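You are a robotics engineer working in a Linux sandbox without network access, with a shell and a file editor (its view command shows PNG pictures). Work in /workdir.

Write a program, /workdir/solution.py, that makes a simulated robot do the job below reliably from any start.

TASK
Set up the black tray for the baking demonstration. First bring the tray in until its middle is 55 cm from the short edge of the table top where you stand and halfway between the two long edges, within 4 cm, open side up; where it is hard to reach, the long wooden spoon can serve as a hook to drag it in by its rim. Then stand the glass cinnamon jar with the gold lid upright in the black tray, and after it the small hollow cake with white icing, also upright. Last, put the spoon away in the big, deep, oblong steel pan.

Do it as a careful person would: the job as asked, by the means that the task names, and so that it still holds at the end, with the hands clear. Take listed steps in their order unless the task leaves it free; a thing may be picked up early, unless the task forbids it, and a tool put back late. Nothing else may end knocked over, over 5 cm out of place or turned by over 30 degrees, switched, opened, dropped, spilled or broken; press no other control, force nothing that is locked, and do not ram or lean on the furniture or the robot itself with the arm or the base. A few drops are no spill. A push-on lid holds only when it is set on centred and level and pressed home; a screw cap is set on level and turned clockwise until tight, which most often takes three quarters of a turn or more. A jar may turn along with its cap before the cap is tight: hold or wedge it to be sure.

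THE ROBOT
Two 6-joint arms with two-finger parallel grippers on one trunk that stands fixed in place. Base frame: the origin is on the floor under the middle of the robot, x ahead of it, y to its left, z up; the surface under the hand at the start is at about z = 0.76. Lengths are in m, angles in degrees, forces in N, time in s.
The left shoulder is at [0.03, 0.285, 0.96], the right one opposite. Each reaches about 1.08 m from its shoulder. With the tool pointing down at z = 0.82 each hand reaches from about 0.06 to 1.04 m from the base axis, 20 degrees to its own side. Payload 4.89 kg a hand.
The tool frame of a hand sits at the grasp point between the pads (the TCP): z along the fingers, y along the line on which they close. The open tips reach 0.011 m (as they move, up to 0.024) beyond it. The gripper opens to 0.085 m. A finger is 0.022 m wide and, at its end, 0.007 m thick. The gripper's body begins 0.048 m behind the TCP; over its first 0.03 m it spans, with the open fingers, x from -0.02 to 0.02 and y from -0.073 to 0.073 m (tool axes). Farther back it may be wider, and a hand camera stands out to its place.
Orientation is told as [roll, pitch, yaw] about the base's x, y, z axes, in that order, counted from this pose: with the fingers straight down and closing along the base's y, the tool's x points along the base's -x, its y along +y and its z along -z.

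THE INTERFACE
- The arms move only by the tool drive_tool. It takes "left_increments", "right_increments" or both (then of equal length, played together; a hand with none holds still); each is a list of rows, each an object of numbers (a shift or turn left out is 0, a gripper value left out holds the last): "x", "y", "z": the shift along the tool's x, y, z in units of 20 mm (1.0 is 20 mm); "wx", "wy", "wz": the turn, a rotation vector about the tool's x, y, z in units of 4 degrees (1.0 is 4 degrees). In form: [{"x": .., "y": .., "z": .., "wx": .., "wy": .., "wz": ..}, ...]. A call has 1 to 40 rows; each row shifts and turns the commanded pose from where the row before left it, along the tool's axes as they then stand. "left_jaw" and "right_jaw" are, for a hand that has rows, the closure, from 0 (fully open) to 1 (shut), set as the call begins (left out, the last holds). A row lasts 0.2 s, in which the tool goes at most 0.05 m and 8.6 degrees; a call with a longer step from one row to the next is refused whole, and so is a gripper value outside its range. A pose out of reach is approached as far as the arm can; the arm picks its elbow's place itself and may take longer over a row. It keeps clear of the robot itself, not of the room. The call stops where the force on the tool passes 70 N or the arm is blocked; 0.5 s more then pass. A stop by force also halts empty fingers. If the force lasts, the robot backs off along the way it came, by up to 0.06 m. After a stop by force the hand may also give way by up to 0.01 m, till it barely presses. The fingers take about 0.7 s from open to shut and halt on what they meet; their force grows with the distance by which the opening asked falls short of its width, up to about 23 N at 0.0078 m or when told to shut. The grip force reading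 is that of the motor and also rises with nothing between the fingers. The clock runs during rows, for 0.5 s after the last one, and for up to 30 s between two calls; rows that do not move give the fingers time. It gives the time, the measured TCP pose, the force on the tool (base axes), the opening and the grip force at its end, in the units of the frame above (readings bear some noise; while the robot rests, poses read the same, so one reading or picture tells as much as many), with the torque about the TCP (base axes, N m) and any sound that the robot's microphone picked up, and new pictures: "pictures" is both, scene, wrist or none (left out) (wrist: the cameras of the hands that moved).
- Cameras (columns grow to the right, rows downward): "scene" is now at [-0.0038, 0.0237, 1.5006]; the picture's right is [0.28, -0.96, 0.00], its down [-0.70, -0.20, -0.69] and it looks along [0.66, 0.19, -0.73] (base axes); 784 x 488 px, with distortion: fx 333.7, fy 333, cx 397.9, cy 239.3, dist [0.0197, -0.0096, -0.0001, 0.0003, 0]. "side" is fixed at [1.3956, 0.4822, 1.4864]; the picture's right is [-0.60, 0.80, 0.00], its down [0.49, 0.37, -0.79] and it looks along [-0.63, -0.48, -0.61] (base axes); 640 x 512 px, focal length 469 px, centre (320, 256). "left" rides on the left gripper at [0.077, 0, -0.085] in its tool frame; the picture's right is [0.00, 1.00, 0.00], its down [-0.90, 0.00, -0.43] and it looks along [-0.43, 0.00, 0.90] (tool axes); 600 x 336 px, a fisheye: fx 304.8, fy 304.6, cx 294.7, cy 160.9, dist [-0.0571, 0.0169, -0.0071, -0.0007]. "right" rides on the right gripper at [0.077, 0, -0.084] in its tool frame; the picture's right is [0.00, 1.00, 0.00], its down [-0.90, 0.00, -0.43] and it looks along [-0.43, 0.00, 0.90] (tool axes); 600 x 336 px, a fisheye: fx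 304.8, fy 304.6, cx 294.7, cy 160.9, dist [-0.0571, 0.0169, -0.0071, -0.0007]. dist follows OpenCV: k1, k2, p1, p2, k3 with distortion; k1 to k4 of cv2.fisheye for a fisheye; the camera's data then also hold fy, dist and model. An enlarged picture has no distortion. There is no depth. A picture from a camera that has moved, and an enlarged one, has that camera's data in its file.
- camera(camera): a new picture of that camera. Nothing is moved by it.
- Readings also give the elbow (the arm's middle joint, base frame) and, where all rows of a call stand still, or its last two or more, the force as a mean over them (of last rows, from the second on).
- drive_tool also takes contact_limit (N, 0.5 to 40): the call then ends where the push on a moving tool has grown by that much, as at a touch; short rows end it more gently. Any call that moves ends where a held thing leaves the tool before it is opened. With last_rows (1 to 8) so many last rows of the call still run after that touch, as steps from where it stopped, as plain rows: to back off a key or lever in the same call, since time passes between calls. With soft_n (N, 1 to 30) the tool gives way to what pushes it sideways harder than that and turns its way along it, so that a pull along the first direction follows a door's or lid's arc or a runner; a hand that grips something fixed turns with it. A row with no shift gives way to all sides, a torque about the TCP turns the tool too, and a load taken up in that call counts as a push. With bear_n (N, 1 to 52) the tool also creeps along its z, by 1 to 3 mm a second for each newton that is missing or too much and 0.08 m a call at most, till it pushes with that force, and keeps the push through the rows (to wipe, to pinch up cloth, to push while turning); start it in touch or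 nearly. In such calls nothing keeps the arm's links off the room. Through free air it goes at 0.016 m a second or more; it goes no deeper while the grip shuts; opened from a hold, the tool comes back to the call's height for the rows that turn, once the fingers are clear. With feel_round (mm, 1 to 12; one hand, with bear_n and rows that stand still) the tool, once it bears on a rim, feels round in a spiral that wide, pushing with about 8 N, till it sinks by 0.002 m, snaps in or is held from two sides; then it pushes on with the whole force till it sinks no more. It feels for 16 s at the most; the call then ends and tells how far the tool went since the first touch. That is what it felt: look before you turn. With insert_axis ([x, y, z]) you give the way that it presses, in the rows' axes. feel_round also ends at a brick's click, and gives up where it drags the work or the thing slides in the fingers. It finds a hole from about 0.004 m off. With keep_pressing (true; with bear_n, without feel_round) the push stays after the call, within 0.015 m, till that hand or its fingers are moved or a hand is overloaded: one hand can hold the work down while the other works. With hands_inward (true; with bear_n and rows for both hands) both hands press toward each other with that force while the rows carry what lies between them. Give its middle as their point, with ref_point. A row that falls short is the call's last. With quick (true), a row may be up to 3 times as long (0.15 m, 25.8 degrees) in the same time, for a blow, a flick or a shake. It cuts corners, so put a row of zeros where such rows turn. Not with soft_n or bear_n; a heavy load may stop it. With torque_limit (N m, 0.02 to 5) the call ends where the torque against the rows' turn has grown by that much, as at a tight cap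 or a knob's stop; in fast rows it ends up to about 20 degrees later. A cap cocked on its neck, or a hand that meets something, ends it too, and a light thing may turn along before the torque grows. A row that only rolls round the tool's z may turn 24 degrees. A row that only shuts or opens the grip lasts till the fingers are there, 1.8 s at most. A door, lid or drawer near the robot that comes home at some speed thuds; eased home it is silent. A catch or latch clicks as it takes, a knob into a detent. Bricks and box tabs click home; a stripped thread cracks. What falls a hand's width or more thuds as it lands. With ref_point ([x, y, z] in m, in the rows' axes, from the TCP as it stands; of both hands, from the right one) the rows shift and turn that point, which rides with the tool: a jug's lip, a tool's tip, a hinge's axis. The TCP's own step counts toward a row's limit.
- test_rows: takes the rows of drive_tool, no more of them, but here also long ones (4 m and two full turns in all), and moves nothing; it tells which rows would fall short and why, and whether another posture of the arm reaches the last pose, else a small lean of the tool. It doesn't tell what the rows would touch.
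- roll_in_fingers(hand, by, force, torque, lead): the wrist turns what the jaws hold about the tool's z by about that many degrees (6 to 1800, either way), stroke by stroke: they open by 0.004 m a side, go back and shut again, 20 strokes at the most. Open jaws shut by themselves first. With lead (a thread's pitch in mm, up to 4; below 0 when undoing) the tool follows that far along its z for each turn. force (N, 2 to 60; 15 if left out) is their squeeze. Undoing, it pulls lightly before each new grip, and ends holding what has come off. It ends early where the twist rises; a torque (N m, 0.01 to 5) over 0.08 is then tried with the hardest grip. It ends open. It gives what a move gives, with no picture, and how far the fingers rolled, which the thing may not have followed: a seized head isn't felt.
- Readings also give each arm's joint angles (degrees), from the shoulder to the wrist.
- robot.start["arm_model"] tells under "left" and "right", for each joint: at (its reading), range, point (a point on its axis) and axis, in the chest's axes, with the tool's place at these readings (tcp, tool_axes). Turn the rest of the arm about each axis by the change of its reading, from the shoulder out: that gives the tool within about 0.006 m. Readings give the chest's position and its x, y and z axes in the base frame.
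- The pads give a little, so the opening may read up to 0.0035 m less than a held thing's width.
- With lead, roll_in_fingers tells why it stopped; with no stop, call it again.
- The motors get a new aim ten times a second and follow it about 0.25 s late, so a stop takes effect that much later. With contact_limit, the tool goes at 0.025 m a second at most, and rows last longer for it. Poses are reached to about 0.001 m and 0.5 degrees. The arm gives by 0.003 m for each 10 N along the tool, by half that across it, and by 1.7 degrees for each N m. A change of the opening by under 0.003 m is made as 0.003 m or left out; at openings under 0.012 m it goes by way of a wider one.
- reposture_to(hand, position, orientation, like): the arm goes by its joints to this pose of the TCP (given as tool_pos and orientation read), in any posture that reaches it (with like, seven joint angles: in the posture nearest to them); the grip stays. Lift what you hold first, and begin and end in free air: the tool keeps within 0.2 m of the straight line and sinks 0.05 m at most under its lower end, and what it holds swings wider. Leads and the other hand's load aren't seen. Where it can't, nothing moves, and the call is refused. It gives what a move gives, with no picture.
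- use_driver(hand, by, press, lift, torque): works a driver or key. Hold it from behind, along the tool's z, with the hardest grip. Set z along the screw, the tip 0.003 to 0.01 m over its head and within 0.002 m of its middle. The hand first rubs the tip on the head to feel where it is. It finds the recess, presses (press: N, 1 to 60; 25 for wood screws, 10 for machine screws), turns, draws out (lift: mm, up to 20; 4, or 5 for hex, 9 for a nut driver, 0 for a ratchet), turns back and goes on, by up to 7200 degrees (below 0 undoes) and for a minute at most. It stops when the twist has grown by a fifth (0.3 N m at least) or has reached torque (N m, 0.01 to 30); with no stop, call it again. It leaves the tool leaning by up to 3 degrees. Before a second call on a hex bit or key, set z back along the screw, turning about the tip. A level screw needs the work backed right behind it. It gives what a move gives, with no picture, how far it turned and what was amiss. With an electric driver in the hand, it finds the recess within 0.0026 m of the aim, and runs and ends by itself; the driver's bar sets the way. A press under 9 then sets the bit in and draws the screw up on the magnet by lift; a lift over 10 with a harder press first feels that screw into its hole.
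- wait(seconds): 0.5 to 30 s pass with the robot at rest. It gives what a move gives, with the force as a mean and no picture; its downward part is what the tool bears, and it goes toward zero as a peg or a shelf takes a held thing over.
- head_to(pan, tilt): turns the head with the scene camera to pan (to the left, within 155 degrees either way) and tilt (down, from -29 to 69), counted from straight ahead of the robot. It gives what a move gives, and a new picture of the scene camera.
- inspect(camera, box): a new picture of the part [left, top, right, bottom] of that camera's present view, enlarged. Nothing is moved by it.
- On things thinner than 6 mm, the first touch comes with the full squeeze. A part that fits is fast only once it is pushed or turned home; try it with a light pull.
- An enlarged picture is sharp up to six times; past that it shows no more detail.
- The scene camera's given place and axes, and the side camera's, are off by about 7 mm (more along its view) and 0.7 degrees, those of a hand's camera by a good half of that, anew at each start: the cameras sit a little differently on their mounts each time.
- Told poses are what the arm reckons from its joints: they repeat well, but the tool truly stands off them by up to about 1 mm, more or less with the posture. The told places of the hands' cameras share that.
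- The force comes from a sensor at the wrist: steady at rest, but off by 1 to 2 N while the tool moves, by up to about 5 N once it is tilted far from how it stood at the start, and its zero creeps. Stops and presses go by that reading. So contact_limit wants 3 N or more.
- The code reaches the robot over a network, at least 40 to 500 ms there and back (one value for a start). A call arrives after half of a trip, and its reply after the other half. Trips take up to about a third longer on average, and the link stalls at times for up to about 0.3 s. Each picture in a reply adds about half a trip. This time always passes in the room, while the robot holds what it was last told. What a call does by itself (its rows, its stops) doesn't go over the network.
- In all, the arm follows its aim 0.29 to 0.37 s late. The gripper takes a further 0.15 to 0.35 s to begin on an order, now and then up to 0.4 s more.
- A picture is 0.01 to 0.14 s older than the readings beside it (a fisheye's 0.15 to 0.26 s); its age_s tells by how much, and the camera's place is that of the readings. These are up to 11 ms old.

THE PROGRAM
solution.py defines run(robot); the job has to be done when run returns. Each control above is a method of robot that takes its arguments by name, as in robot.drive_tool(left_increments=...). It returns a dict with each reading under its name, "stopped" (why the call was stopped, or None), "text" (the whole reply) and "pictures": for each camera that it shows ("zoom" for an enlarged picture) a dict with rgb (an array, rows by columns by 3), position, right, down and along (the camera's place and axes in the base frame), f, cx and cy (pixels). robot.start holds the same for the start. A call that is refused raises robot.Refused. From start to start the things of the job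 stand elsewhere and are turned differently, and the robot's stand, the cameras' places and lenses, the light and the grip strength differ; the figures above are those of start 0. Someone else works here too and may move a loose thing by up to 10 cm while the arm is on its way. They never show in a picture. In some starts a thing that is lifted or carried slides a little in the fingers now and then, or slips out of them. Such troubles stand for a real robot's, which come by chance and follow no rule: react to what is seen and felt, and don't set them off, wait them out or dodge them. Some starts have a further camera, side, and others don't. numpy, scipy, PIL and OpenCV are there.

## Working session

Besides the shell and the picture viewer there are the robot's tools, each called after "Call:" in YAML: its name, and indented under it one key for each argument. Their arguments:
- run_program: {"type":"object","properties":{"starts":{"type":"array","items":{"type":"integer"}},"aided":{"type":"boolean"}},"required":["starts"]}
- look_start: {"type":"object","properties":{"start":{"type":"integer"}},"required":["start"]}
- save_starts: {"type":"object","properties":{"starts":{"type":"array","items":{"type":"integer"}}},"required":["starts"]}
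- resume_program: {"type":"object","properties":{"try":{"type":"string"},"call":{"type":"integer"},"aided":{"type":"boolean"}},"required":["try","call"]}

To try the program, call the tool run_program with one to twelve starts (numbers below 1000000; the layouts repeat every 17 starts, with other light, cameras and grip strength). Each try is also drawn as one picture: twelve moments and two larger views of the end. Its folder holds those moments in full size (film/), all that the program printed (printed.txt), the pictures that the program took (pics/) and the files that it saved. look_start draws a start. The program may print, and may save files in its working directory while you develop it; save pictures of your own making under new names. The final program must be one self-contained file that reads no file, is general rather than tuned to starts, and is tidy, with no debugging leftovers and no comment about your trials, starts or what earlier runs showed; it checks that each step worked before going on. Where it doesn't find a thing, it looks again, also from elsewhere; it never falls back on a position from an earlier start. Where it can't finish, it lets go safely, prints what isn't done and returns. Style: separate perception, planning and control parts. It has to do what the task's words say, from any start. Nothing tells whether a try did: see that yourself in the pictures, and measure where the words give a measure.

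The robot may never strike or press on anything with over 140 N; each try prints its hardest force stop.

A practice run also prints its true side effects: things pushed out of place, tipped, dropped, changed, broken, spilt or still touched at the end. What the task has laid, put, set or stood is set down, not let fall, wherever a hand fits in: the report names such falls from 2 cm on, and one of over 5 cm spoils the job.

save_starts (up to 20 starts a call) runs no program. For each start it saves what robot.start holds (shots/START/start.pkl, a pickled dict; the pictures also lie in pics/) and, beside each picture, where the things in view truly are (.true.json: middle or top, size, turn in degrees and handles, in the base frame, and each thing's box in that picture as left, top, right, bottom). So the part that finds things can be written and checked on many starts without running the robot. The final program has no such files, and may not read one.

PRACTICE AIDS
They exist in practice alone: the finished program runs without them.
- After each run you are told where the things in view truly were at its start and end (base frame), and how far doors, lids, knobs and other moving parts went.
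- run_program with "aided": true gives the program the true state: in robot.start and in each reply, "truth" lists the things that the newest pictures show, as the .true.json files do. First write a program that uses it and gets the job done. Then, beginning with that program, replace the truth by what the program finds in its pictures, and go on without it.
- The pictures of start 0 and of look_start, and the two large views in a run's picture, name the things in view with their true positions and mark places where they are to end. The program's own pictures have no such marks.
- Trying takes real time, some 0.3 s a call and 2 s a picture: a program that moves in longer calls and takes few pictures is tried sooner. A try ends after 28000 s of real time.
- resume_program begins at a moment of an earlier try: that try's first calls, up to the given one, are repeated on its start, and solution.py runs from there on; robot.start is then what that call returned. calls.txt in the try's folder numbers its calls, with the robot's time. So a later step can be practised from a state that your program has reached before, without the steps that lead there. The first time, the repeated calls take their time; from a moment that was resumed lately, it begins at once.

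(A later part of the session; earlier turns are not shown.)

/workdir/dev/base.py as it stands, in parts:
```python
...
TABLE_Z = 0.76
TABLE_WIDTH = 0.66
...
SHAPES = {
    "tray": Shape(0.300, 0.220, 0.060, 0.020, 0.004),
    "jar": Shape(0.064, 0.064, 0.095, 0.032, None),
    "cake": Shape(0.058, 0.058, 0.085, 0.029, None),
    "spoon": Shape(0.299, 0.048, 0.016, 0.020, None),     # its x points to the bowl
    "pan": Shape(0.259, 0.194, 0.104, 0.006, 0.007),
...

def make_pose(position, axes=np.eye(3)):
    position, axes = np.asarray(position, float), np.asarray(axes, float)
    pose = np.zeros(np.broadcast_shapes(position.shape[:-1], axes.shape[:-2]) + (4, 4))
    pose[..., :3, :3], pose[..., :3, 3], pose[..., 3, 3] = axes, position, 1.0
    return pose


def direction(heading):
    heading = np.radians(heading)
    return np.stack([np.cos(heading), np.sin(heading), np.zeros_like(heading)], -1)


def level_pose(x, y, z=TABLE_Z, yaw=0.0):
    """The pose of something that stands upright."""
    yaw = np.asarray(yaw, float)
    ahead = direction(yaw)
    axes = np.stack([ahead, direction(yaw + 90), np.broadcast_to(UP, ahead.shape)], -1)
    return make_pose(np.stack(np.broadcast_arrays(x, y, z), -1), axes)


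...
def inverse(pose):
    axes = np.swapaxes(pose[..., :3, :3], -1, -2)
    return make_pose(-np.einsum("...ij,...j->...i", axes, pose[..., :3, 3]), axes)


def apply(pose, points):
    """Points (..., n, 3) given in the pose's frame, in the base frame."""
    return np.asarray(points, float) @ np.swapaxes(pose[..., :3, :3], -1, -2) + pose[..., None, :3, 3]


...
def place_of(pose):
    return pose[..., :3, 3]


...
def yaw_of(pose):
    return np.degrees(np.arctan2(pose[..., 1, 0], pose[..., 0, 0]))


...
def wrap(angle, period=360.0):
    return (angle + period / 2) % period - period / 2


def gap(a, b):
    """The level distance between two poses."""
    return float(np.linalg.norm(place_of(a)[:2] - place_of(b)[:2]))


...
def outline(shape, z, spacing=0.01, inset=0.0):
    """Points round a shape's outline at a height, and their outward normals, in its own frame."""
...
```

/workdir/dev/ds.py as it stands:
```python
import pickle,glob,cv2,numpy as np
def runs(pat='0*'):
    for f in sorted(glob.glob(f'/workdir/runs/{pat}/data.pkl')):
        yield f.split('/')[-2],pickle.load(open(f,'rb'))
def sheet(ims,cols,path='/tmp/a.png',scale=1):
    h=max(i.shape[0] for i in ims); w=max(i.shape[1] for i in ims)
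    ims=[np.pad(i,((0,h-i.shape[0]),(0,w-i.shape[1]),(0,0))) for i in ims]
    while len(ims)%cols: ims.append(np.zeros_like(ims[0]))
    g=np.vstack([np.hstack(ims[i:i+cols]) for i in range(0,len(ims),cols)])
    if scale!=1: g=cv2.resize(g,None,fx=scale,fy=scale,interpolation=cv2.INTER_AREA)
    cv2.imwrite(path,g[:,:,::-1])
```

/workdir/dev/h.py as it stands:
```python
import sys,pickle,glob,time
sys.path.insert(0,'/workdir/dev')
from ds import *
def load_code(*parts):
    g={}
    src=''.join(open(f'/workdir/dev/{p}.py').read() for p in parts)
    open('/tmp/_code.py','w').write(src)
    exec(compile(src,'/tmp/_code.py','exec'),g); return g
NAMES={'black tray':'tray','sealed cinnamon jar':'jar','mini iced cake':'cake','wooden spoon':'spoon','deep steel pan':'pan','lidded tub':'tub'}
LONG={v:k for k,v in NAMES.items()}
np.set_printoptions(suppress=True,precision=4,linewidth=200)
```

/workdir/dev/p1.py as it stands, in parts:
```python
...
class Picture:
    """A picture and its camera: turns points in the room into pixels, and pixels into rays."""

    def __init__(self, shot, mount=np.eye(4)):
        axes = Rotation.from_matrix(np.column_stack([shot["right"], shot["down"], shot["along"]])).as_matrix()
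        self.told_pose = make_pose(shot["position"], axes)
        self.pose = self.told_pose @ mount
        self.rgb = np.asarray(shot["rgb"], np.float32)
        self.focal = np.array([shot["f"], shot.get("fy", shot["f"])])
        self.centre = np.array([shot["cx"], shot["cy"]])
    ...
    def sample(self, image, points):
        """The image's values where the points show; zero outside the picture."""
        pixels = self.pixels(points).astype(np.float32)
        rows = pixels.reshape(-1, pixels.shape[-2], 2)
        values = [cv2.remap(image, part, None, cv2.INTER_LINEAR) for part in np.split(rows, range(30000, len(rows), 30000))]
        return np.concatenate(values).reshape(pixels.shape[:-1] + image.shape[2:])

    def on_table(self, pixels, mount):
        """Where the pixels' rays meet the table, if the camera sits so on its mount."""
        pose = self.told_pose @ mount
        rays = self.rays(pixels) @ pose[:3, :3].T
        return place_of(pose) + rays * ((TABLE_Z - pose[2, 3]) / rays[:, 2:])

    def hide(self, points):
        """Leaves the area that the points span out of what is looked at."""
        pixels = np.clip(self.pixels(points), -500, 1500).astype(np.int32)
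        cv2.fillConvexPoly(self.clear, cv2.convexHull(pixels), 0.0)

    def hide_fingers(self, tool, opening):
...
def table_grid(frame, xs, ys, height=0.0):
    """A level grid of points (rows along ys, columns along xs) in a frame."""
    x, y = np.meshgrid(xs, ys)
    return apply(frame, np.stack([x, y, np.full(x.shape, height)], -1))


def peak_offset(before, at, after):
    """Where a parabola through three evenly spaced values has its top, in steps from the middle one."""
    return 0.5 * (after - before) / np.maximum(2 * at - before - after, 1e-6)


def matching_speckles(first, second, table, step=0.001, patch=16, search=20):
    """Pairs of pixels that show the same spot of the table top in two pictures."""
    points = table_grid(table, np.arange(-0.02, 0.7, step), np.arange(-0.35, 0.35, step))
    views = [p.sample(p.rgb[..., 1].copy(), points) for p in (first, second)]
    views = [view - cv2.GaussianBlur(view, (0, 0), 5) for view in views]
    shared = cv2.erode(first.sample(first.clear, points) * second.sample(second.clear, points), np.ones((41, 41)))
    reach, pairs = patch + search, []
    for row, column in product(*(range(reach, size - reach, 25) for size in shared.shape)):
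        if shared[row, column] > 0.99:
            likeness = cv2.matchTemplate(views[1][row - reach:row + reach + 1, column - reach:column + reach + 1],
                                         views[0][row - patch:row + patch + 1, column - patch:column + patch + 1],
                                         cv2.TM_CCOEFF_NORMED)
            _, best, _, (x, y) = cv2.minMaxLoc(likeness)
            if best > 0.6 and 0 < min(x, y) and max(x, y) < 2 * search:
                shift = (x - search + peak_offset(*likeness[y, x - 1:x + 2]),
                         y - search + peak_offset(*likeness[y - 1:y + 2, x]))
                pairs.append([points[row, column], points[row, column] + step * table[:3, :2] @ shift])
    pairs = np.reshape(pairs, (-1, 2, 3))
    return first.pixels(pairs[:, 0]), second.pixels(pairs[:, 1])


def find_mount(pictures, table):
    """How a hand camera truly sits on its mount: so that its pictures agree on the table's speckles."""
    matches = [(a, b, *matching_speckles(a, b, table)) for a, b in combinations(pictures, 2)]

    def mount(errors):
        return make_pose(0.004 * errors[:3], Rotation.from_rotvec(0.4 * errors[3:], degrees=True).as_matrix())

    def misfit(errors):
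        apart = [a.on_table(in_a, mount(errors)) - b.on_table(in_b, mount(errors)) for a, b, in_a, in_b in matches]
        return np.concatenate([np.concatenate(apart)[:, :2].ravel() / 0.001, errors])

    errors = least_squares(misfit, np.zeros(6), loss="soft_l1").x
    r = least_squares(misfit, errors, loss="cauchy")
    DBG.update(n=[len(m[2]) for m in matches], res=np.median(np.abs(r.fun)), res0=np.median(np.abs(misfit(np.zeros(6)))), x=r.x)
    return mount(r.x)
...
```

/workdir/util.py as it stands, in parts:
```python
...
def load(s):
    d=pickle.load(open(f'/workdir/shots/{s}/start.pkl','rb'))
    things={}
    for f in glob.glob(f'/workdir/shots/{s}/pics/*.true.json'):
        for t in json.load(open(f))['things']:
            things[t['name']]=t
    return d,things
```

View /tmp/a.png

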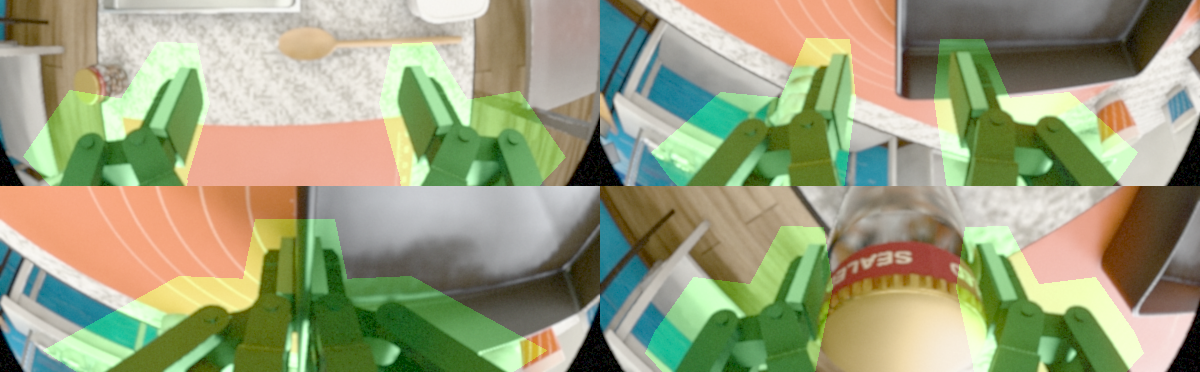

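```bash
cd /workdir && cat >> dev/h.py <<'E'
import os
def true_pose(G,x,n):
    t=x['truth'].get(LONG[n])
    if t is None: return None
    return G['level_pose'](t['centre'][0],t['centre'][1],0.76 if n in('pan','tub') else t['centre'][2]-G['SHAPES'][n].height/2,t['yaw'])
def mounts_of(G,n,d):
    f=f'/workdir/runs/{n}/mounts.pkl'
    if os.path.exists(f): return pickle.load(open(f,'rb'))
    M={'scene':np.eye(4)}
    for side in('left','right'):
        Ps=[]
        for x in d['data']:
            if x['tag']=='survey' and x['cam']==side:
                P=G['Picture'](x['pic']); P.hide_fingers(*x['hands'][side]); Ps.append(P)
        M[side]=G['find_mount'](Ps,d['table'])
    pickle.dump(M,open(f,'wb')); return M
def pictures(G,pat='0*',sel=lambda x:True):
    for n,d in runs(pat):
        M=mounts_of(G,n,d)
        for i,x in enumerate(d['data']):
            if sel(x):
                P=G['Picture'](x['pic'],M[x['cam']])
                if x['cam']!='scene': P.hide_fingers(*x['hands'][x['cam']])
                yield f'{n[4:]}:{i}',d,x,P
E
cat > /tmp/t3.py <<'E'
import sys; sys.path.insert(0,'/workdir/dev')
from h import *
G=load_code('base','p1','planning'); globals().update(G)
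rows={k:[] for k in('jar','cake','spoon','pan','tray')}
for n,d,x,P in pictures(G,sel=lambda x:x['cam']!='scene'):
    for k,tags,half,z in (('jar',('pre jar','placed jar'),(.05,.05),.095),('cake',('pre cake','placed cake'),(.05,.05),.085)):
        if x['tag'] in tags:
            T=true_pose(G,x,k); T=level_pose(*T[:3,3],0)
            im=P.sample(P.rgb,table_grid(T,np.arange(-half[0],half[0],.0005),np.arange(-half[1],half[1],.0005),z)).astype(np.uint8).copy()
            for r in ((0.030,) if k=='jar' else (0.020,0.029)):
                for a in range(0,360,20): cv2.circle(im,(int(100+r*2000*np.cos(np.radians(a))),int(100+r*2000*np.sin(np.radians(a)))),1,(0,255,0),-1)
            rows[k].append(im)
sheet(rows['jar']+rows['cake'],9)
E
python /tmp/t3.py
```

```text
(no output)
```

View /tmp/a.png

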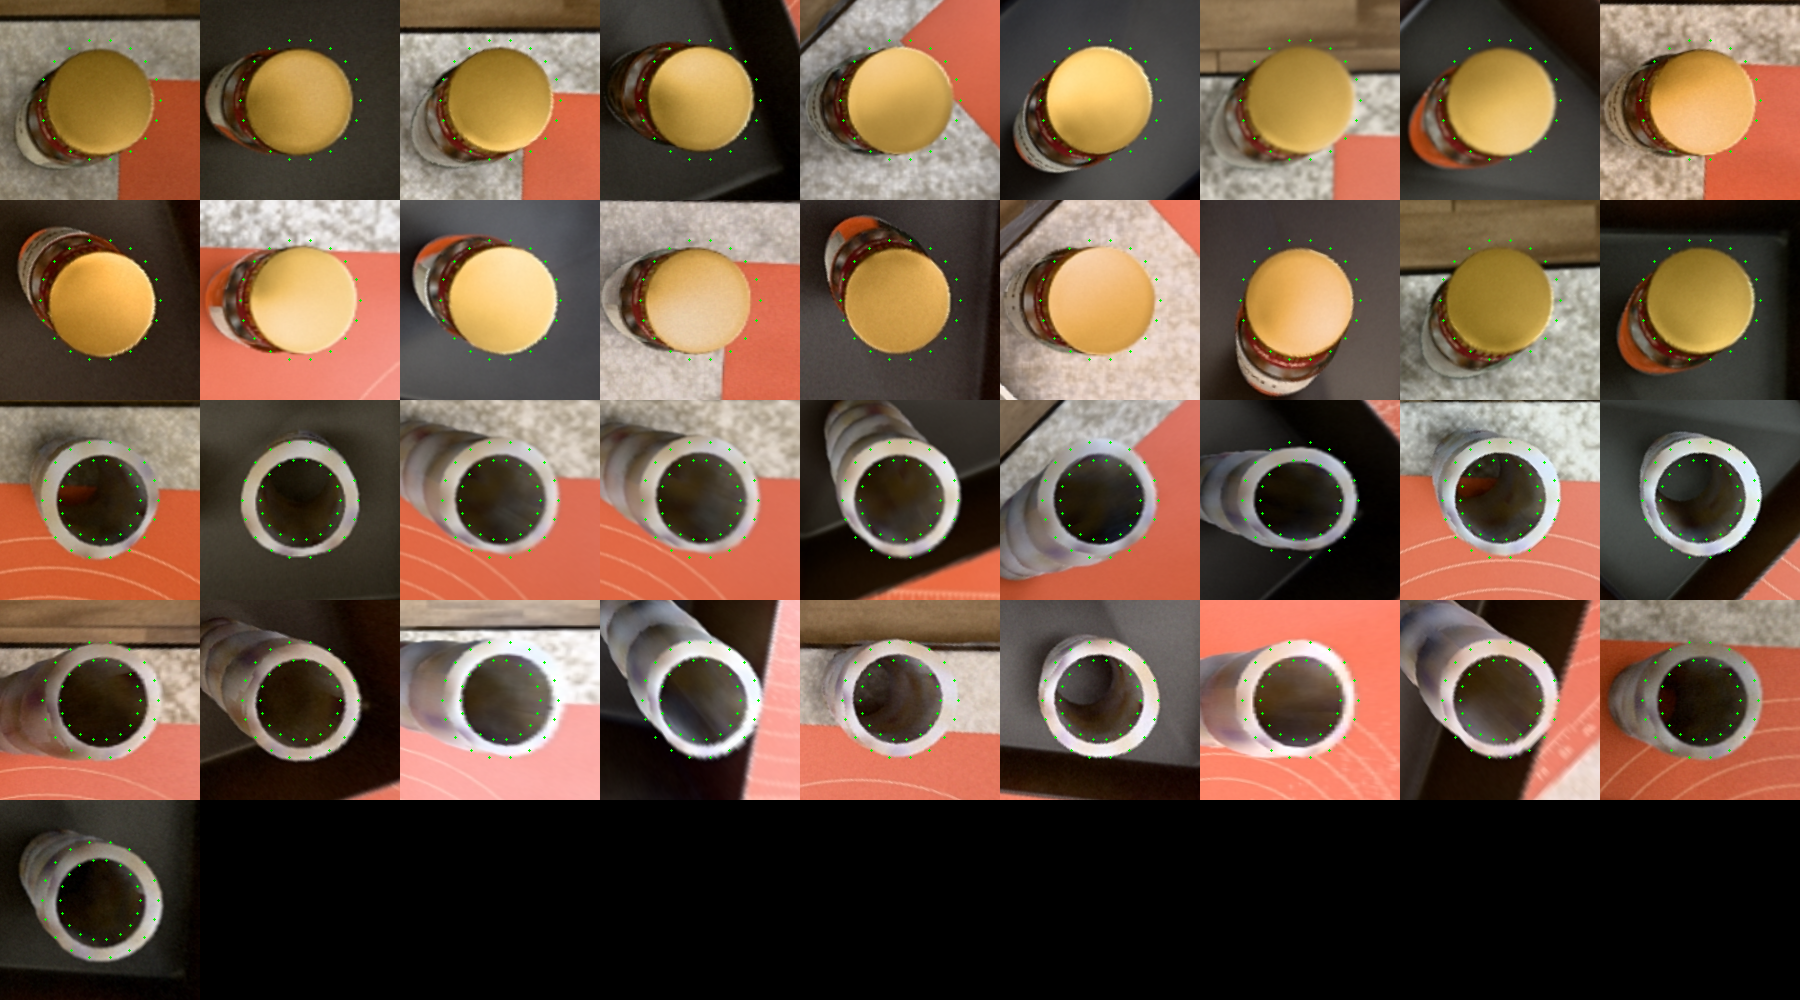

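```bash
cd /workdir && cat > /tmp/t3.py <<'E'
import sys; sys.path.insert(0,'/workdir/dev')
from h import *
G=load_code('base','p1','planning'); globals().update(G)
ims=[]
for n,d,x,P in pictures(G,sel=lambda x:x['tag'] in('view pan','head0')):
    T=true_pose(G,x,'pan')
    im=P.sample(P.rgb,table_grid(T,np.arange(-.18,.18,.001),np.arange(-.15,.15,.001),.104)).astype(np.uint8).copy()
    for sx in(-1,1):
        for sy in (-1,1): cv2.circle(im,(int(180+sx*129.5),int(150+sy*97)),1,(255,0,0),-1)
    ims.append(im)
sheet(ims,5)
E
python /tmp/t3.py
```

```text
(no output)
```

View /tmp/a.png

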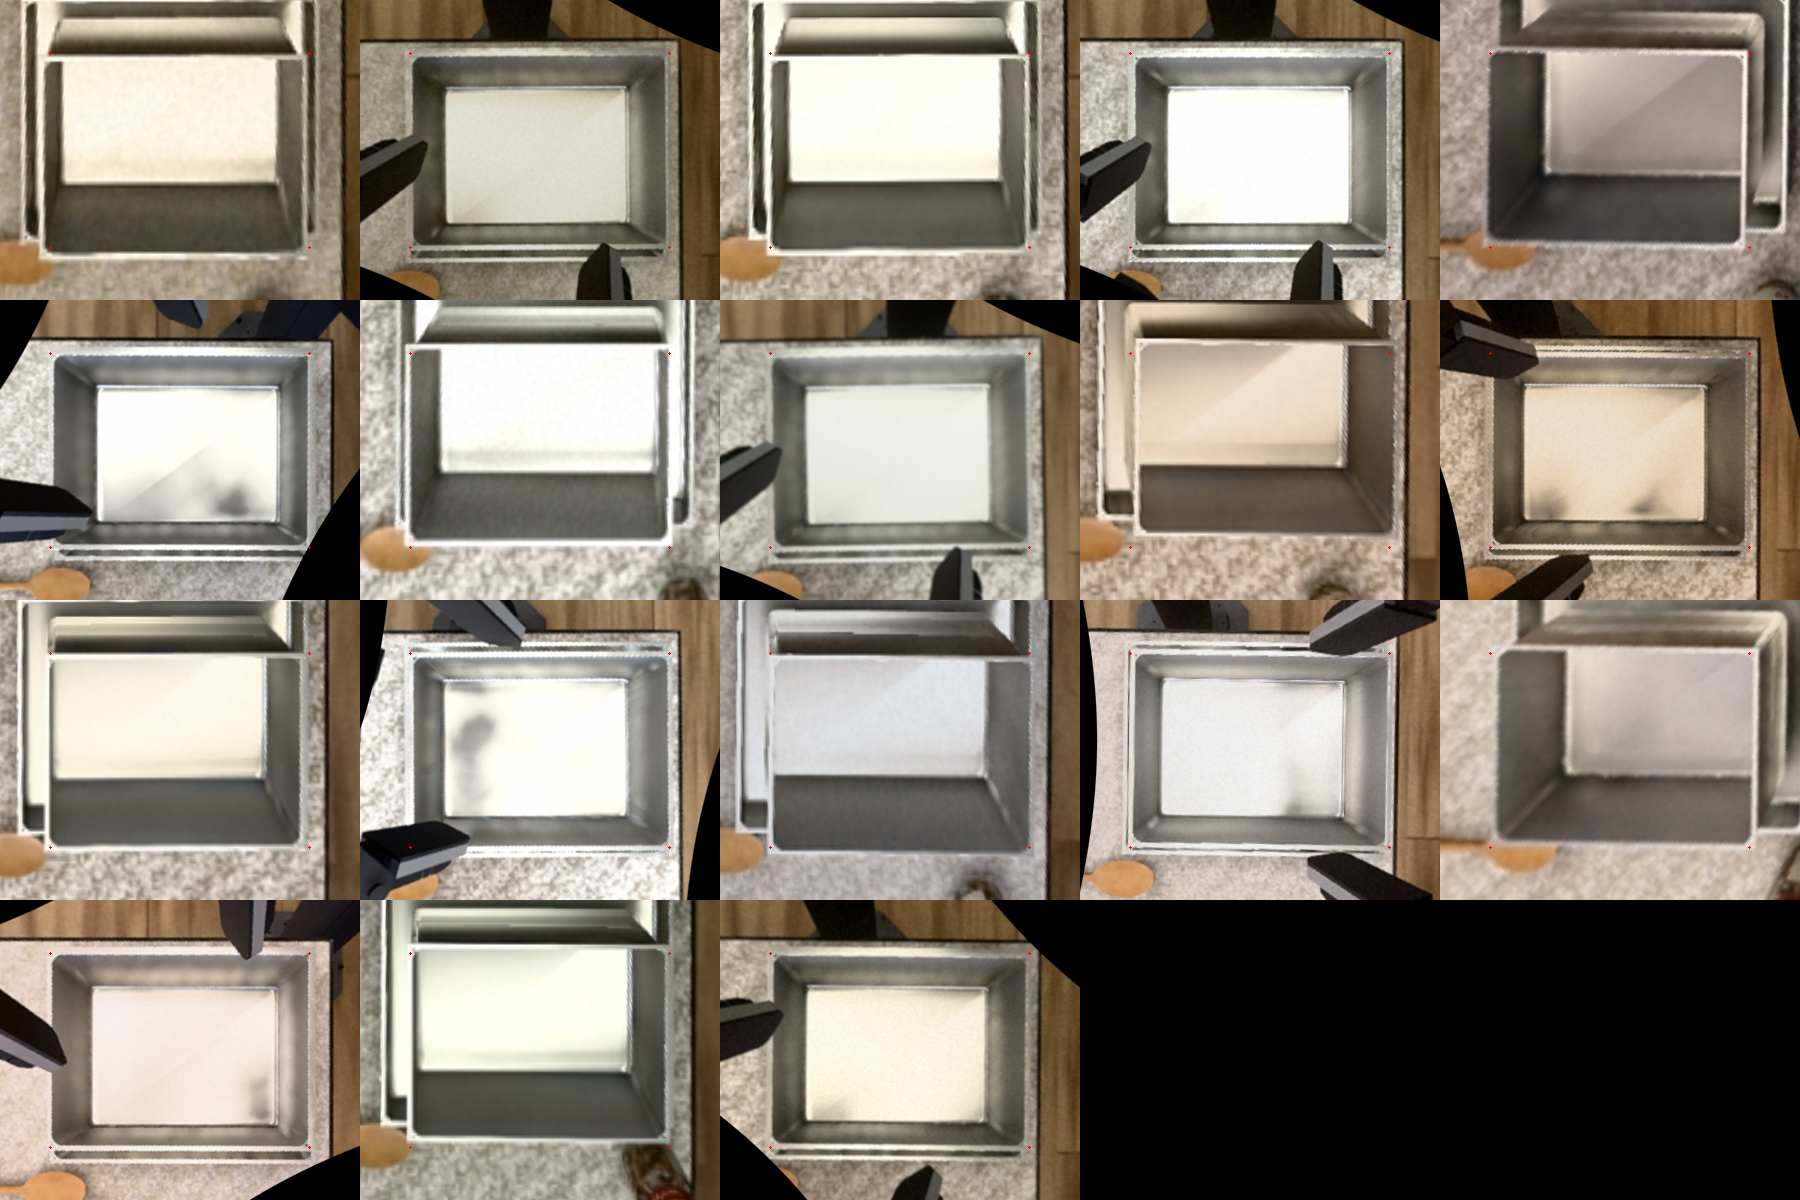

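```bash
cd /workdir && cat > /tmp/t3.py <<'E'
import sys; sys.path.insert(0,'/workdir/dev')
from h import *
G=load_code('base','p1','planning'); globals().update(G)
acc=[];ims=[]
for n,d,x,P in pictures(G,sel=lambda x:x['tag'] in('view spoon',)):
    T=true_pose(G,x,'spoon')
    im=P.sample(P.rgb,table_grid(T,np.arange(-.17,.17,.0004),np.arange(-.04,.04,.0004),.008))
    t=np.clip((im[...,1]-im[...,2])-.35*(im[...,0]-im[...,1]),0,None); t=t/np.median(t[90:110,680:720]); acc.append(t>0.6); ims.append(im.astype(np.uint8))
m=np.mean(acc,0)
for c in range(40,820,15):
    w=np.nonzero(m[:,c]>.5)[0]
    if len(w): print(f'{-170+c*.4:.0f}:{(w[0]*.4-40):.1f},{(w[-1]*.4-40):.1f}',end=' ')
w=np.nonzero(m[100]>.5)[0]; print('\n',w[0]*.4-170,w[-1]*.4-170)
sheet(ims[:8],2)
E
python /tmp/t3.py
```

```text
-118:-4.0,4.4 -112:-4.8,5.2 -106:-5.2,4.8 -100:-5.2,4.8 -94:-4.8,5.2 -88:-4.8,4.8 -82:-4.8,5.2 -76:-4.8,5.6 -70:-5.2,5.2 -64:-4.8,5.2 -58:-4.8,4.8 -52:-5.2,4.8 -46:-5.2,4.4 -40:-4.8,4.4 -34:-5.2,4.8 -28:-5.2,5.2 -22:-5.2,5.2 -16:-5.2,4.8 -10:-5.2,4.8 -4:-5.2,4.4 2:-5.2,4.4 8:-5.6,4.0 14:-5.6,4.4 20:-5.6,4.4 26:-5.2,4.0 32:-5.2,4.0 38:-4.8,4.0 44:-5.2,4.0 50:-4.8,4.0 56:-4.8,4.4 62:-5.2,4.0 68:-8.0,6.8 74:-14.4,14.0 80:-18.4,16.8 86:-21.2,19.6 92:-22.4,21.6 98:-23.6,22.8 104:-24.0,23.6 110:-23.6,23.2 116:-22.8,24.0 122:-21.6,22.4 128:-20.8,20.4 134:-18.0,18.8 140:-16.4,16.0 146:-11.2,11.2 
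 -121.19999999999999 149.20000000000005
```

View /tmp/a.png

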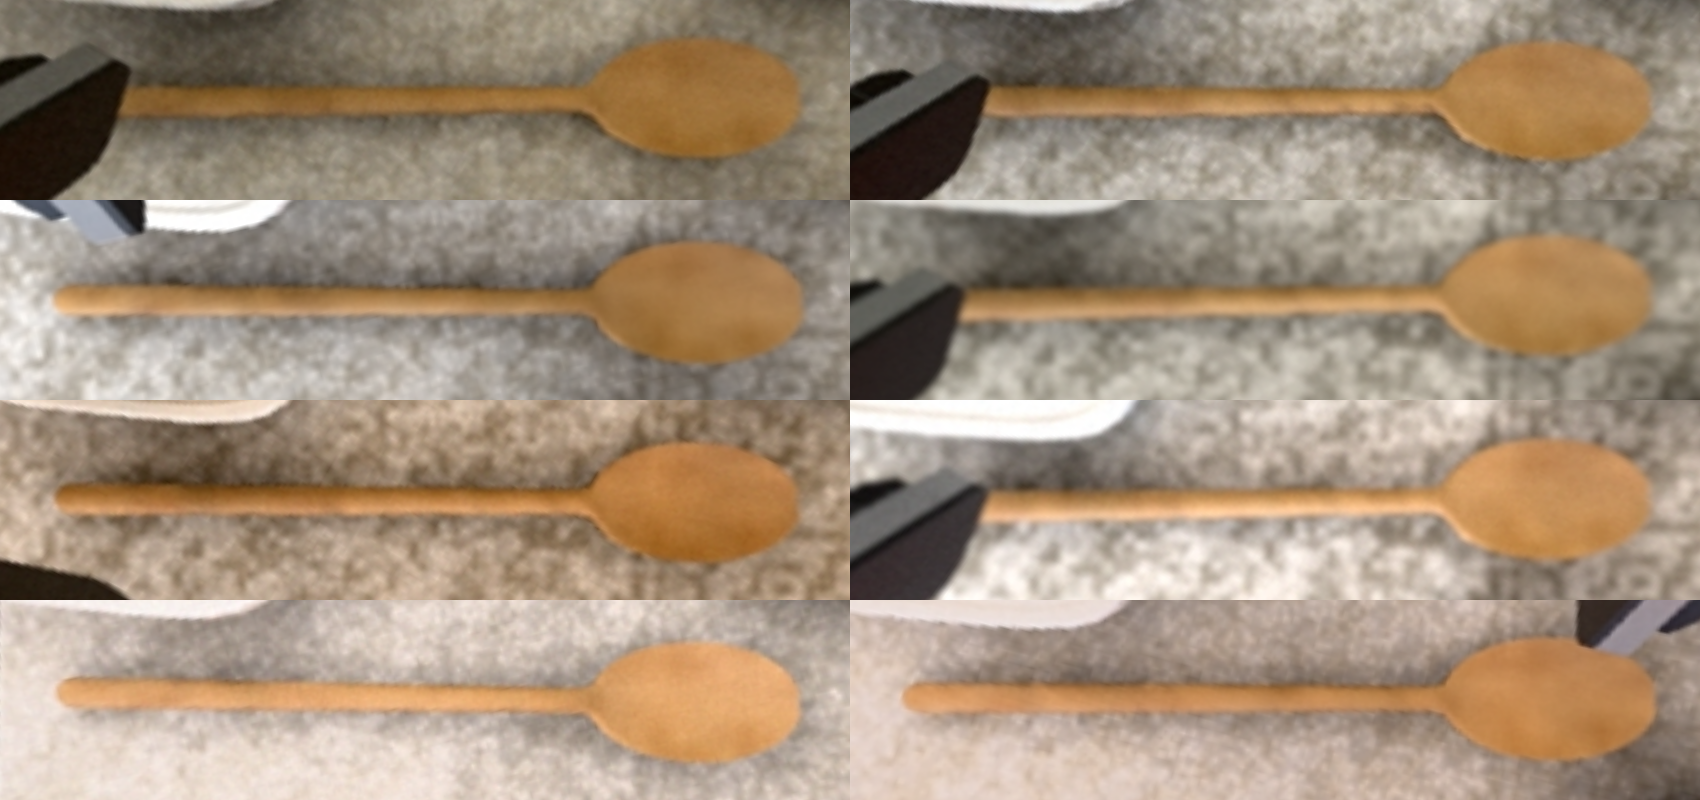

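```bash
cd /workdir && cat > dev/perception.py <<'E'


# ======================================================================================
# Perception
# ======================================================================================

class Picture:
    """A picture and its camera: turns points in the room into pixels, and pixels into rays."""

    def __init__(self, shot, mount=np.eye(4)):
        axes = Rotation.from_matrix(np.column_stack([shot["right"], shot["down"], shot["along"]])).as_matrix()
        self.told_pose = make_pose(shot["position"], axes)
        self.pose = self.told_pose @ mount
        self.focal = np.array([shot["f"], shot.get("fy", shot["f"])])
        self.centre = np.array([shot["cx"], shot["cy"]])
        k = shot.get("dist", np.zeros(5))
        if shot.get("model") == "fisheye":
            self.angles = a = np.linspace(0, np.radians(60), 200)
            self.radii = a * (1 + k[0] * a ** 2 + k[1] * a ** 4 + k[2] * a ** 6 + k[3] * a ** 8)
        else:
            self.angles = np.linspace(0, np.radians(58), 200)
            r = np.tan(self.angles)
            self.radii = r * (1 + k[0] * r ** 2 + k[1] * r ** 4 + k[4] * r ** 6)
        self.rgb = np.asarray(shot["rgb"], np.float32)
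        self.tones = tones_of(self.rgb)
        self.clear = np.ones(self.rgb.shape[:2], np.float32)

    def pixels(self, points):
        local = (points - place_of(self.pose)) @ self.pose[:3, :3]
        off_axis = np.hypot(local[..., 0], local[..., 1]) + 1e-9
        radius = np.interp(np.arctan2(off_axis, local[..., 2]), self.angles, self.radii, right=9.0)
        return local[..., :2] * (radius / off_axis)[..., None] * self.focal + self.centre

    def on_table(self, pixels, mount):
        """Where the pixels' rays meet the table, if the camera sits so on its mount."""
        pose = self.told_pose @ mount
        xy = (pixels - self.centre) / self.focal
        radius = np.linalg.norm(xy, axis=-1, keepdims=True) + 1e-9
        angle = np.interp(radius, self.radii, self.angles)
        rays = np.concatenate([xy / radius * np.sin(angle), np.cos(angle)], -1) @ pose[:3, :3].T
        return place_of(pose) + rays * ((TABLE_Z - pose[2, 3]) / rays[:, 2:])

    def pixel_size(self, point):
        return np.linalg.norm(point - place_of(self.pose)) / self.focal[0]

    def sample(self, image, points):
        """An image's values where the points show, and whether they are in clear view."""
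        pixels = self.pixels(points).astype(np.float32).reshape(-1, points.shape[-2], 2)
        values = cv2.remap(image, pixels, None, cv2.INTER_LINEAR, borderMode=cv2.BORDER_REPLICATE)
        clear = cv2.remap(self.clear, pixels, None, cv2.INTER_NEAREST)
        return values.reshape(points.shape[:-1]), clear.reshape(points.shape[:-1])

    def hide(self, points):
        """Leaves the area that the points span out of what is looked at."""
        pixels = np.clip(self.pixels(points), -500, 1500).astype(np.int32)
        cv2.fillConvexPoly(self.clear, cv2.convexHull(pixels), 0.0)

    def hide_fingers(self, tool, opening):
        pad = opening / 2
        tip = list(product((-0.014, 0.014), (pad - 0.003, pad + 0.014), (-0.04, 0.021 - pad / 5)))
        links = list(product((-0.02, 0.021), (pad - 0.003, pad + 0.032), (-0.06, -0.024 - pad / 6)))
        for part, side in product((tip, links + [(0.021, 0.065, pad / 4 - 0.06)]), (-1, 1)):
            self.hide(apply(tool, np.array(part) * (1, side, 1)))


def tones_of(rgb):
    """Maps of the shades that tell the things apart, scaled so that a faint edge is a step of 1."""
    pixels = rgb[::4, ::4].reshape(-1, 3)
    greys = pixels[(pixels.min(1) > 0.72 * pixels.max(1)) & (pixels[:, 1] > 70) & (pixels.max(1) < 250)]
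    cast = np.median(greys / greys[:, 1:2], 0) if len(greys) > 200 else np.ones(3, np.float32)
    red, green, blue = np.moveaxis(rgb / cast, -1, 0)
    return {"dark": -np.log((red + green + blue) / 3 + 20) / 0.15,
            "pale": np.minimum(np.minimum(red, green), blue) / 20,
            "tan": np.maximum(green - blue - 0.35 * (red - green), 0) / 8}


def level_grid(frame, xs, ys, height=0.0):
    """A grid of points (rows along ys, columns along xs) at a height in a frame."""
    x, y = np.meshgrid(xs, ys)
    return apply(frame, np.stack([x, y, np.full(x.shape, height)], -1))


def peak_offset(before, at, after):
    """Where a parabola through three evenly spaced values has its top, in steps from the middle one."""
    return 0.5 * (after - before) / np.maximum(2 * at - before - after, 1e-6)


# ---- how the hand cameras sit ----

def matching_speckles(first, second, table, step=0.001, patch=16, search=30):
    """Pairs of pixels that show the same spot of the table top in two pictures."""
    points = level_grid(table, np.arange(-0.04, 0.7, step), np.arange(-0.37, 0.37, step))
    views, clear = zip(*(p.sample(p.tones["dark"], points) for p in (first, second)))
    views = [view - cv2.GaussianBlur(view, (0, 0), 5) for view in views]
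    shared = cv2.erode(clear[0] * clear[1], np.ones((41, 41)))
    reach, pairs = patch + search, []
    for row, column in product(*(range(reach, size - reach, 25) for size in shared.shape)):
        if shared[row, column]:
            likeness = cv2.matchTemplate(views[1][row - reach:row + reach + 1, column - reach:column + reach + 1],
                                         views[0][row - patch:row + patch + 1, column - patch:column + patch + 1],
                                         cv2.TM_CCOEFF_NORMED)
            _, best, _, (x, y) = cv2.minMaxLoc(likeness)
            if best > 0.6 and 0 < min(x, y) and max(x, y) < 2 * search:
                shift = (x - search + peak_offset(*likeness[y, x - 1:x + 2]),
                         y - search + peak_offset(*likeness[y - 1:y + 2, x]))
                pairs.append([points[row, column], points[row, column] + step * table[:3, :2] @ shift])
    pairs = np.reshape(pairs, (-1, 2, 3))
    return first.pixels(pairs[:, 0]), second.pixels(pairs[:, 1])


def find_mount(pictures, table):
    """How a hand camera truly sits on its mount: so that its pictures agree on the table's speckles."""
    matches = [(a, b, *matching_speckles(a, b, table)) for a, b in combinations(pictures, 2)]

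    def mount(errors):          # in units of what is usual
        return make_pose(0.004 * errors[:3], Rotation.from_rotvec(0.4 * errors[3:], degrees=True).as_matrix())

    def misfit(errors):
        apart = [a.on_table(in_a, mount(errors)) - b.on_table(in_b, mount(errors)) for a, b, in_a, in_b in matches]
        return np.concatenate([np.concatenate(apart)[:, :2].ravel() / 0.001, errors])

    rough = least_squares(misfit, np.zeros(6), loss="soft_l1").x
    return mount(least_squares(misfit, rough, loss="cauchy").x)


# ---- how the things look ----

# A level edge of a thing; its normals point to the side that has less of the tone.
Edge = namedtuple("Edge", "tone weight points normals")
# step: the grain of a wide search; period: the turn after which the thing looks the same (0: any).
Look = namedtuple("Look", "edges step period")
Sighting = namedtuple("Sighting", "pose score share")       # share: how much of the edges was in view


def oval(x, half_length, half_width, z):
    ring = direction(np.arange(0, 360, 2.0))
    normals = ring / (half_length, half_width, 1)
    return ring * (half_length, half_width, 0) + (x, 0, z), normals / np.linalg.norm(normals, axis=1, keepdims=True)


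def lines(*segments):
    """Straight edges ((x, y), (x, y), z), each with its normal to the right."""
    points, normals = [], []
    for a, b, z in segments:
        along = np.subtract(b, a)
        n = int(np.linalg.norm(along) / 0.001)
        points.append(np.linspace((*a, z), (*b, z), n))
        normals.append(np.tile((along[1], -along[0], 0) / np.linalg.norm(along), (n, 1)))
    return np.vstack(points), np.vstack(normals)


def inwards(points, normals):
    return points, -normals


def rim(name, z, inset=0.0):
    return outline(SHAPES[name], z, 0.001, inset)


SIDE = TABLE_WIDTH / 2
LOOKS = {
    "table": Look([Edge("pale", 0.6, *lines(((0, -SIDE), (1.0, -SIDE), 0), ((1.0, SIDE), (0, SIDE), 0))),
                   Edge("pale", 0.4, *lines(((0, SIDE), (0, -SIDE), 0)))], 0.012, 360),
    "tray": Look([Edge("dark", 1.0, *rim("tray", 0.06)), Edge("dark", 0.7, *rim("tray", 0.0))], 0.008, 180),
    "jar": Look([Edge("tan", 1.0, *oval(0, 0.0262, 0.0262, 0.095))], 0.003, 0),
    "cake": Look([Edge("dark", 0.75, *oval(0, 0.022, 0.022, 0.0845)),
                  Edge("pale", 0.25, *oval(0, 0.029, 0.029, 0.082))], 0.003, 0),
    "spoon": Look([Edge("tan", 0.5, *oval(0.108, 0.042, 0.024, 0.013)),
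                   Edge("tan", 0.5, *lines(((-0.147, -0.005), (0.06, -0.005), 0.006),
                                           ((0.06, 0.005), (-0.147, 0.005), 0.006)))], 0.004, 360),
    "pan": Look([Edge("dark", 0.6, *rim("pan", 0.104, 0.003)),
                 Edge("dark", 0.4, *inwards(*rim("pan", 0.007, 0.005)))], 0.005, 180),
    "tub": Look([Edge("pale", 1.0, *rim("tub", 0.066))], 0.005, 90),
}


# ---- finding them ----

def edge_field(pictures, tone, points, step):
    """For each point of a level grid: the way in which a tone falls off, with a length below 1."""
    total, seen = 0.0, 0.0
    for picture in pictures:
        grain = step / picture.pixel_size(points.mean((0, 1)))
        view, clear = picture.sample(cv2.GaussianBlur(picture.tones[tone], (0, 0), 0.4 * grain), points)
        view = cv2.GaussianBlur(view * clear, (0, 0), 0.8) / (cv2.GaussianBlur(clear, (0, 0), 0.8) + 1e-6)
        fall = -2.5 * np.stack(np.gradient(view)[::-1], -1)
        clear = cv2.erode(clear, np.ones((3, 3)))[..., None]
        total, seen = total + clear * fall / (np.linalg.norm(fall, axis=-1, keepdims=True) + 1), seen + clear
    return (total / np.maximum(seen, 1)).astype(np.float32)


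def stencil(edge, yaw, step, half):
    """An edge's normals, turned by yaw and spread on a grid that reaches half (x, y) steps from its origin."""
    turn = level_pose(0, 0, 0, yaw)[:2, :2]
    places, normals = edge.points[:, :2] @ turn.T / step + half, edge.normals[:, :2] @ turn.T
    image = np.zeros((2 * half[1] + 1, 2 * half[0] + 1, 2), np.float32)
    for corner in product((0, 1), repeat=2):
        cell = np.floor(places).astype(int) + corner
        np.add.at(image, (cell[:, 1], cell[:, 0]), normals * (1 - np.abs(places - cell)).prod(1)[:, None])
    return image * edge.weight / len(places)


def match(pictures, look, around, reach, step, yaws, count=1):
    """The best poses within reach (x, y) of a pose, in its plane, with their scores."""
    cells = np.ceil(np.multiply(reach, (1 / step, 1 / step))).astype(int)
    scores = np.zeros((len(yaws), 2 * cells[1] + 1, 2 * cells[0] + 1), np.float32)
    for edge in look.edges:
        half = np.abs(apply(level_pose(0, 0, 0, yaws), edge.points[::5])).max((0, 1))[:2]
        half = np.ceil((half + 0.005) / step).astype(int) + 1
        points = level_grid(around, *(step * np.arange(-n, n + 1) for n in cells + half), edge.points[0, 2])
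        field = edge_field(pictures, edge.tone, points, step)
        scores += [cv2.matchTemplate(field, stencil(edge, yaw, step, half), cv2.TM_CCORR) for yaw in yaws]
    padded, found = np.pad(scores, 1, mode="edge"), []
    for _ in range(count):
        k, row, column = np.unravel_index(np.argmax(scores), scores.shape)
        near = padded[k:k + 3, row:row + 3, column:column + 3]
        yaw = np.interp(k + peak_offset(*near[:, 1, 1]), np.arange(len(yaws)), yaws)
        x, y = step * (np.clip([peak_offset(*near[1, 1]), peak_offset(*near[1, :, 1])], -1, 1) + (column, row) - cells)
        found.append((around @ level_pose(x, y, 0, yaw), float(near[1, 1, 1])))
        scores[:, max(row - 3, 0):row + 4, max(column - 3, 0):column + 4] = -1
    return found


def share_in_view(pictures, look, pose):
    shares = [np.max([p.sample(p.clear, apply(pose, edge.points))[1] for p in pictures], 0).mean()
              for edge in look.edges]
    return np.average(shares, weights=[edge.weight for edge in look.edges])


def find(pictures, look, around, reach, turn=180.0):
    """Searches within reach (x, y) and turn of a pose, first coarsely and then finely."""
    radius = max(np.abs(edge.points[:, :2]).max() for edge in look.edges)

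    def yaws(step, turn):
        turn = min(turn, look.period / 2)
        return np.linspace(-turn, turn, 2 * int(np.ceil(np.radians(turn) * radius / step / 1.6)) + 1)

    fine = max(look.step / 5, min(p.pixel_size(place_of(around)) for p in pictures) * 0.8)
    rough = match(pictures, look, around, reach, look.step, yaws(look.step, turn), count=3)
    slack = np.degrees(1.5 * look.step / radius)
    pose, score = max((match(pictures, look, pose, 1.5 * look.step, fine, yaws(fine, slack))[0]
                       for pose, score in rough if score >= 0.7 * rough[0][1] or score == rough[0][1]),
                      key=lambda found: found[1])
    share = share_in_view(pictures, look, pose)
    return Sighting(pose, score / max(share, 0.5), share)
E
rm -f runs/*/mounts.pkl
cat > /tmp/t4.py <<'E'
import sys; sys.path.insert(0,'/workdir/dev')
from h import *
G=load_code('base','perception','planning'); globals().update(G)
def err(T,P,period):
    e=inverse(T)@P; return e[0,3]*1000,e[1,3]*1000,wrap(yaw_of(e),period) if period else 0
for n,d,x,P in pictures(G,sel=lambda x:x['tag']=='head0'):
    t=time.time(); s=find([P],LOOKS['table'],level_pose(0.35,0),(0.3,0.5),80); 
    out=[f"{n} table %.0f %.0f %.1f"%err(d['table'],s.pose,360)+f" s{s.score:.2f} {time.time()-t:.1f}s"]
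    for k in('tray','jar','cake','spoon','pan','tub'):
        t=time.time(); r=find([P],LOOKS[k],s.pose@level_pose(0.55,0,0),(0.55,0.33)); T=true_pose(G,x,k)
        out.append(f"{k} {gap(T,r.pose)*1000:.0f} {err(T,r.pose,LOOKS[k].period)[2]:.0f} s{r.score:.2f} {time.time()-t:.1f}s")
    print(' | '.join(out))
E
python /tmp/t4.py
```

```text
start1:0 table -2 10 0.1 s0.58 1.4s | tray 27 1 s0.76 0.3s | jar 8 0 s0.77 0.0s | cake 19 0 s0.67 0.0s | spoon 16 0 s0.47 1.3s | pan 10 -0 s0.56 0.4s | tub 20 0 s0.79 0.1s
start3:0 table 0 3 -0.1 s0.71 1.3s | tray 558 -69 s0.57 0.3s | jar 3 0 s0.78 0.0s | cake 10 0 s0.65 0.0s | spoon 7 0 s0.47 1.3s | pan 6 -0 s0.56 0.4s | tub 9 0 s0.77 0.1sTraceback (most recent call last):
  File "/tmp/t4.py", line 11, in <module>
    out.append(f"{k} {gap(T,r.pose)*1000:.0f} {err(T,r.pose,LOOKS[k].period)[2]:.0f} s{r.score:.2f} {time.time()-t:.1f}s")
                      ~~~^^^^^^^^^^
  File "/tmp/_code.py", line 110, in gap
    return float(np.linalg.norm(place_of(a)[:2] - place_of(b)[:2]))
                                ~~~~~~~~^^^
  File "/tmp/_code.py", line 89, in place_of
    return pose[..., :3, 3]
           ~~~~^^^^^^^^^^^^
TypeError: 'NoneType' object is not subscriptable
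```

```bash
cd /workdir && python - <<'E'
import re
s=open('dev/h.py').read()
s=s.replace("""        M=mounts_of(G,n,d)
""","""        M=mounts_of(G,n,d)
        first={}
        for x in d['data'][::-1]: first.update(x['truth'])
        for x in d['data']: x['truth']={**first,**x['truth']}
""")
s+='''
def draw(G,P,look,pose,im,col=(0,255,0)):
    for e in look.edges:
        for uv in P.pixels(G['apply'](pose,e.points[::12])):
            if abs(uv).max()<2000: cv2.circle(im,(int(round(uv[0])),int(round(uv[1]))),0,col,-1)
def err(G,T,P,period):
    e=G['inverse'](T)@P; return e[0,3]*1000,e[1,3]*1000,G['wrap'](G['yaw_of'](e),period) if period else 0
'''
open('dev/h.py','w').write(s)
E
cat > /tmp/t4.py <<'E'
import sys; sys.path.insert(0,'/workdir/dev')
from h import *
G=load_code('base','perception','planning'); globals().update(G)
ims=[]
for n,d,x,P in pictures(G,sel=lambda x:x['tag']=='head0'):
    t=time.time(); s=find([P],LOOKS['table'],level_pose(0.35,0),(0.3,0.5),80); 
    out=[f"{n} table %.0f %.0f %.1f"%err(G,d['table'],s.pose,360)+f" s{s.score:.2f}"]
    im=x['pic']['rgb'].copy(); draw(G,P,LOOKS['table'],s.pose,im)
    for k in('tray','jar','cake','spoon','pan','tub'):
        t=time.time(); r=find([P],LOOKS[k],s.pose@level_pose(0.55,0,0),(0.55,0.33)); T=true_pose(G,x,k)
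        out.append(f"{k} {gap(T,r.pose)*1000:.0f} {err(G,T,r.pose,LOOKS[k].period)[2]:.0f} s{r.score:.2f}"); draw(G,P,LOOKS[k],r.pose,im)
    print(' | '.join(out)); ims.append(im[:420,100:700])
sheet(ims,3)
E
python /tmp/t4.py
```

```text
start1:0 table -2 10 0.1 s0.58 | tray 27 1 s0.76 | jar 8 0 s0.77 | cake 19 0 s0.67 | spoon 16 0 s0.47 | pan 10 -0 s0.56 | tub 20 0 s0.79
start3:0 table 0 3 -0.1 s0.71 | tray 558 -69 s0.57 | jar 3 0 s0.78 | cake 10 0 s0.65 | spoon 7 0 s0.47 | pan 6 -0 s0.56 | tub 9 0 s0.77
start5:0 table -8 5 0.6 s0.62 | tray 24 2 s0.79 | jar 10 0 s0.80 | cake 18 0 s0.65 | spoon 10 1 s0.40 | pan 6 1 s0.46 | tub 10 0 s0.76
start24:0 table -15 3 0.2 s0.65 | tray 704 46 s0.58 | jar 8 0 s0.76 | cake 4 0 s0.64 | spoon 7 0 s0.44 | pan 6 0 s0.52 | tub 10 0 s0.75
start25:0 table -18 -10 0.6 s0.50 | tray 33 2 s0.56 | jar 17 0 s0.77 | cake 17 0 s0.69 | spoon 18 1 s0.42 | pan 562 71 s0.34 | tub 17 1 s0.66
start27:0 table -1 14 -0.1 s0.54 | tray 15 -0 s0.65 | jar 11 0 s0.66 | cake 12 0 s0.68 | spoon 5 -1 s0.43 | pan 5 -0 s0.45 | tub 5 -0 s0.73
start29:0 table -2 -3 0.6 s0.76 | tray 3 1 s0.67 | jar 5 0 s0.75 | cake 14 0 s0.61 | spoon 3 -0 s0.45 | pan 6 0 s0.44 | tub 3 -0 s0.67
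start31:0 table -12 -8 0.8 s0.73 | tray 9 1 s0.61 | jar 4 0 s0.80 | cake 7 0 s0.67 | spoon 8 1 s0.38 | pan 5 1 s0.42 | tub 10 2 s0.71
start33:0 table -11 4 -0.1 s0.56 | tray 21 1 s0.61 | jar 11 0 s0.75 | cake 7 0 s0.68 | spoon 9 -0 s0.46 | pan 33 -0 s0.35 | tub 8 0 s0.73
```

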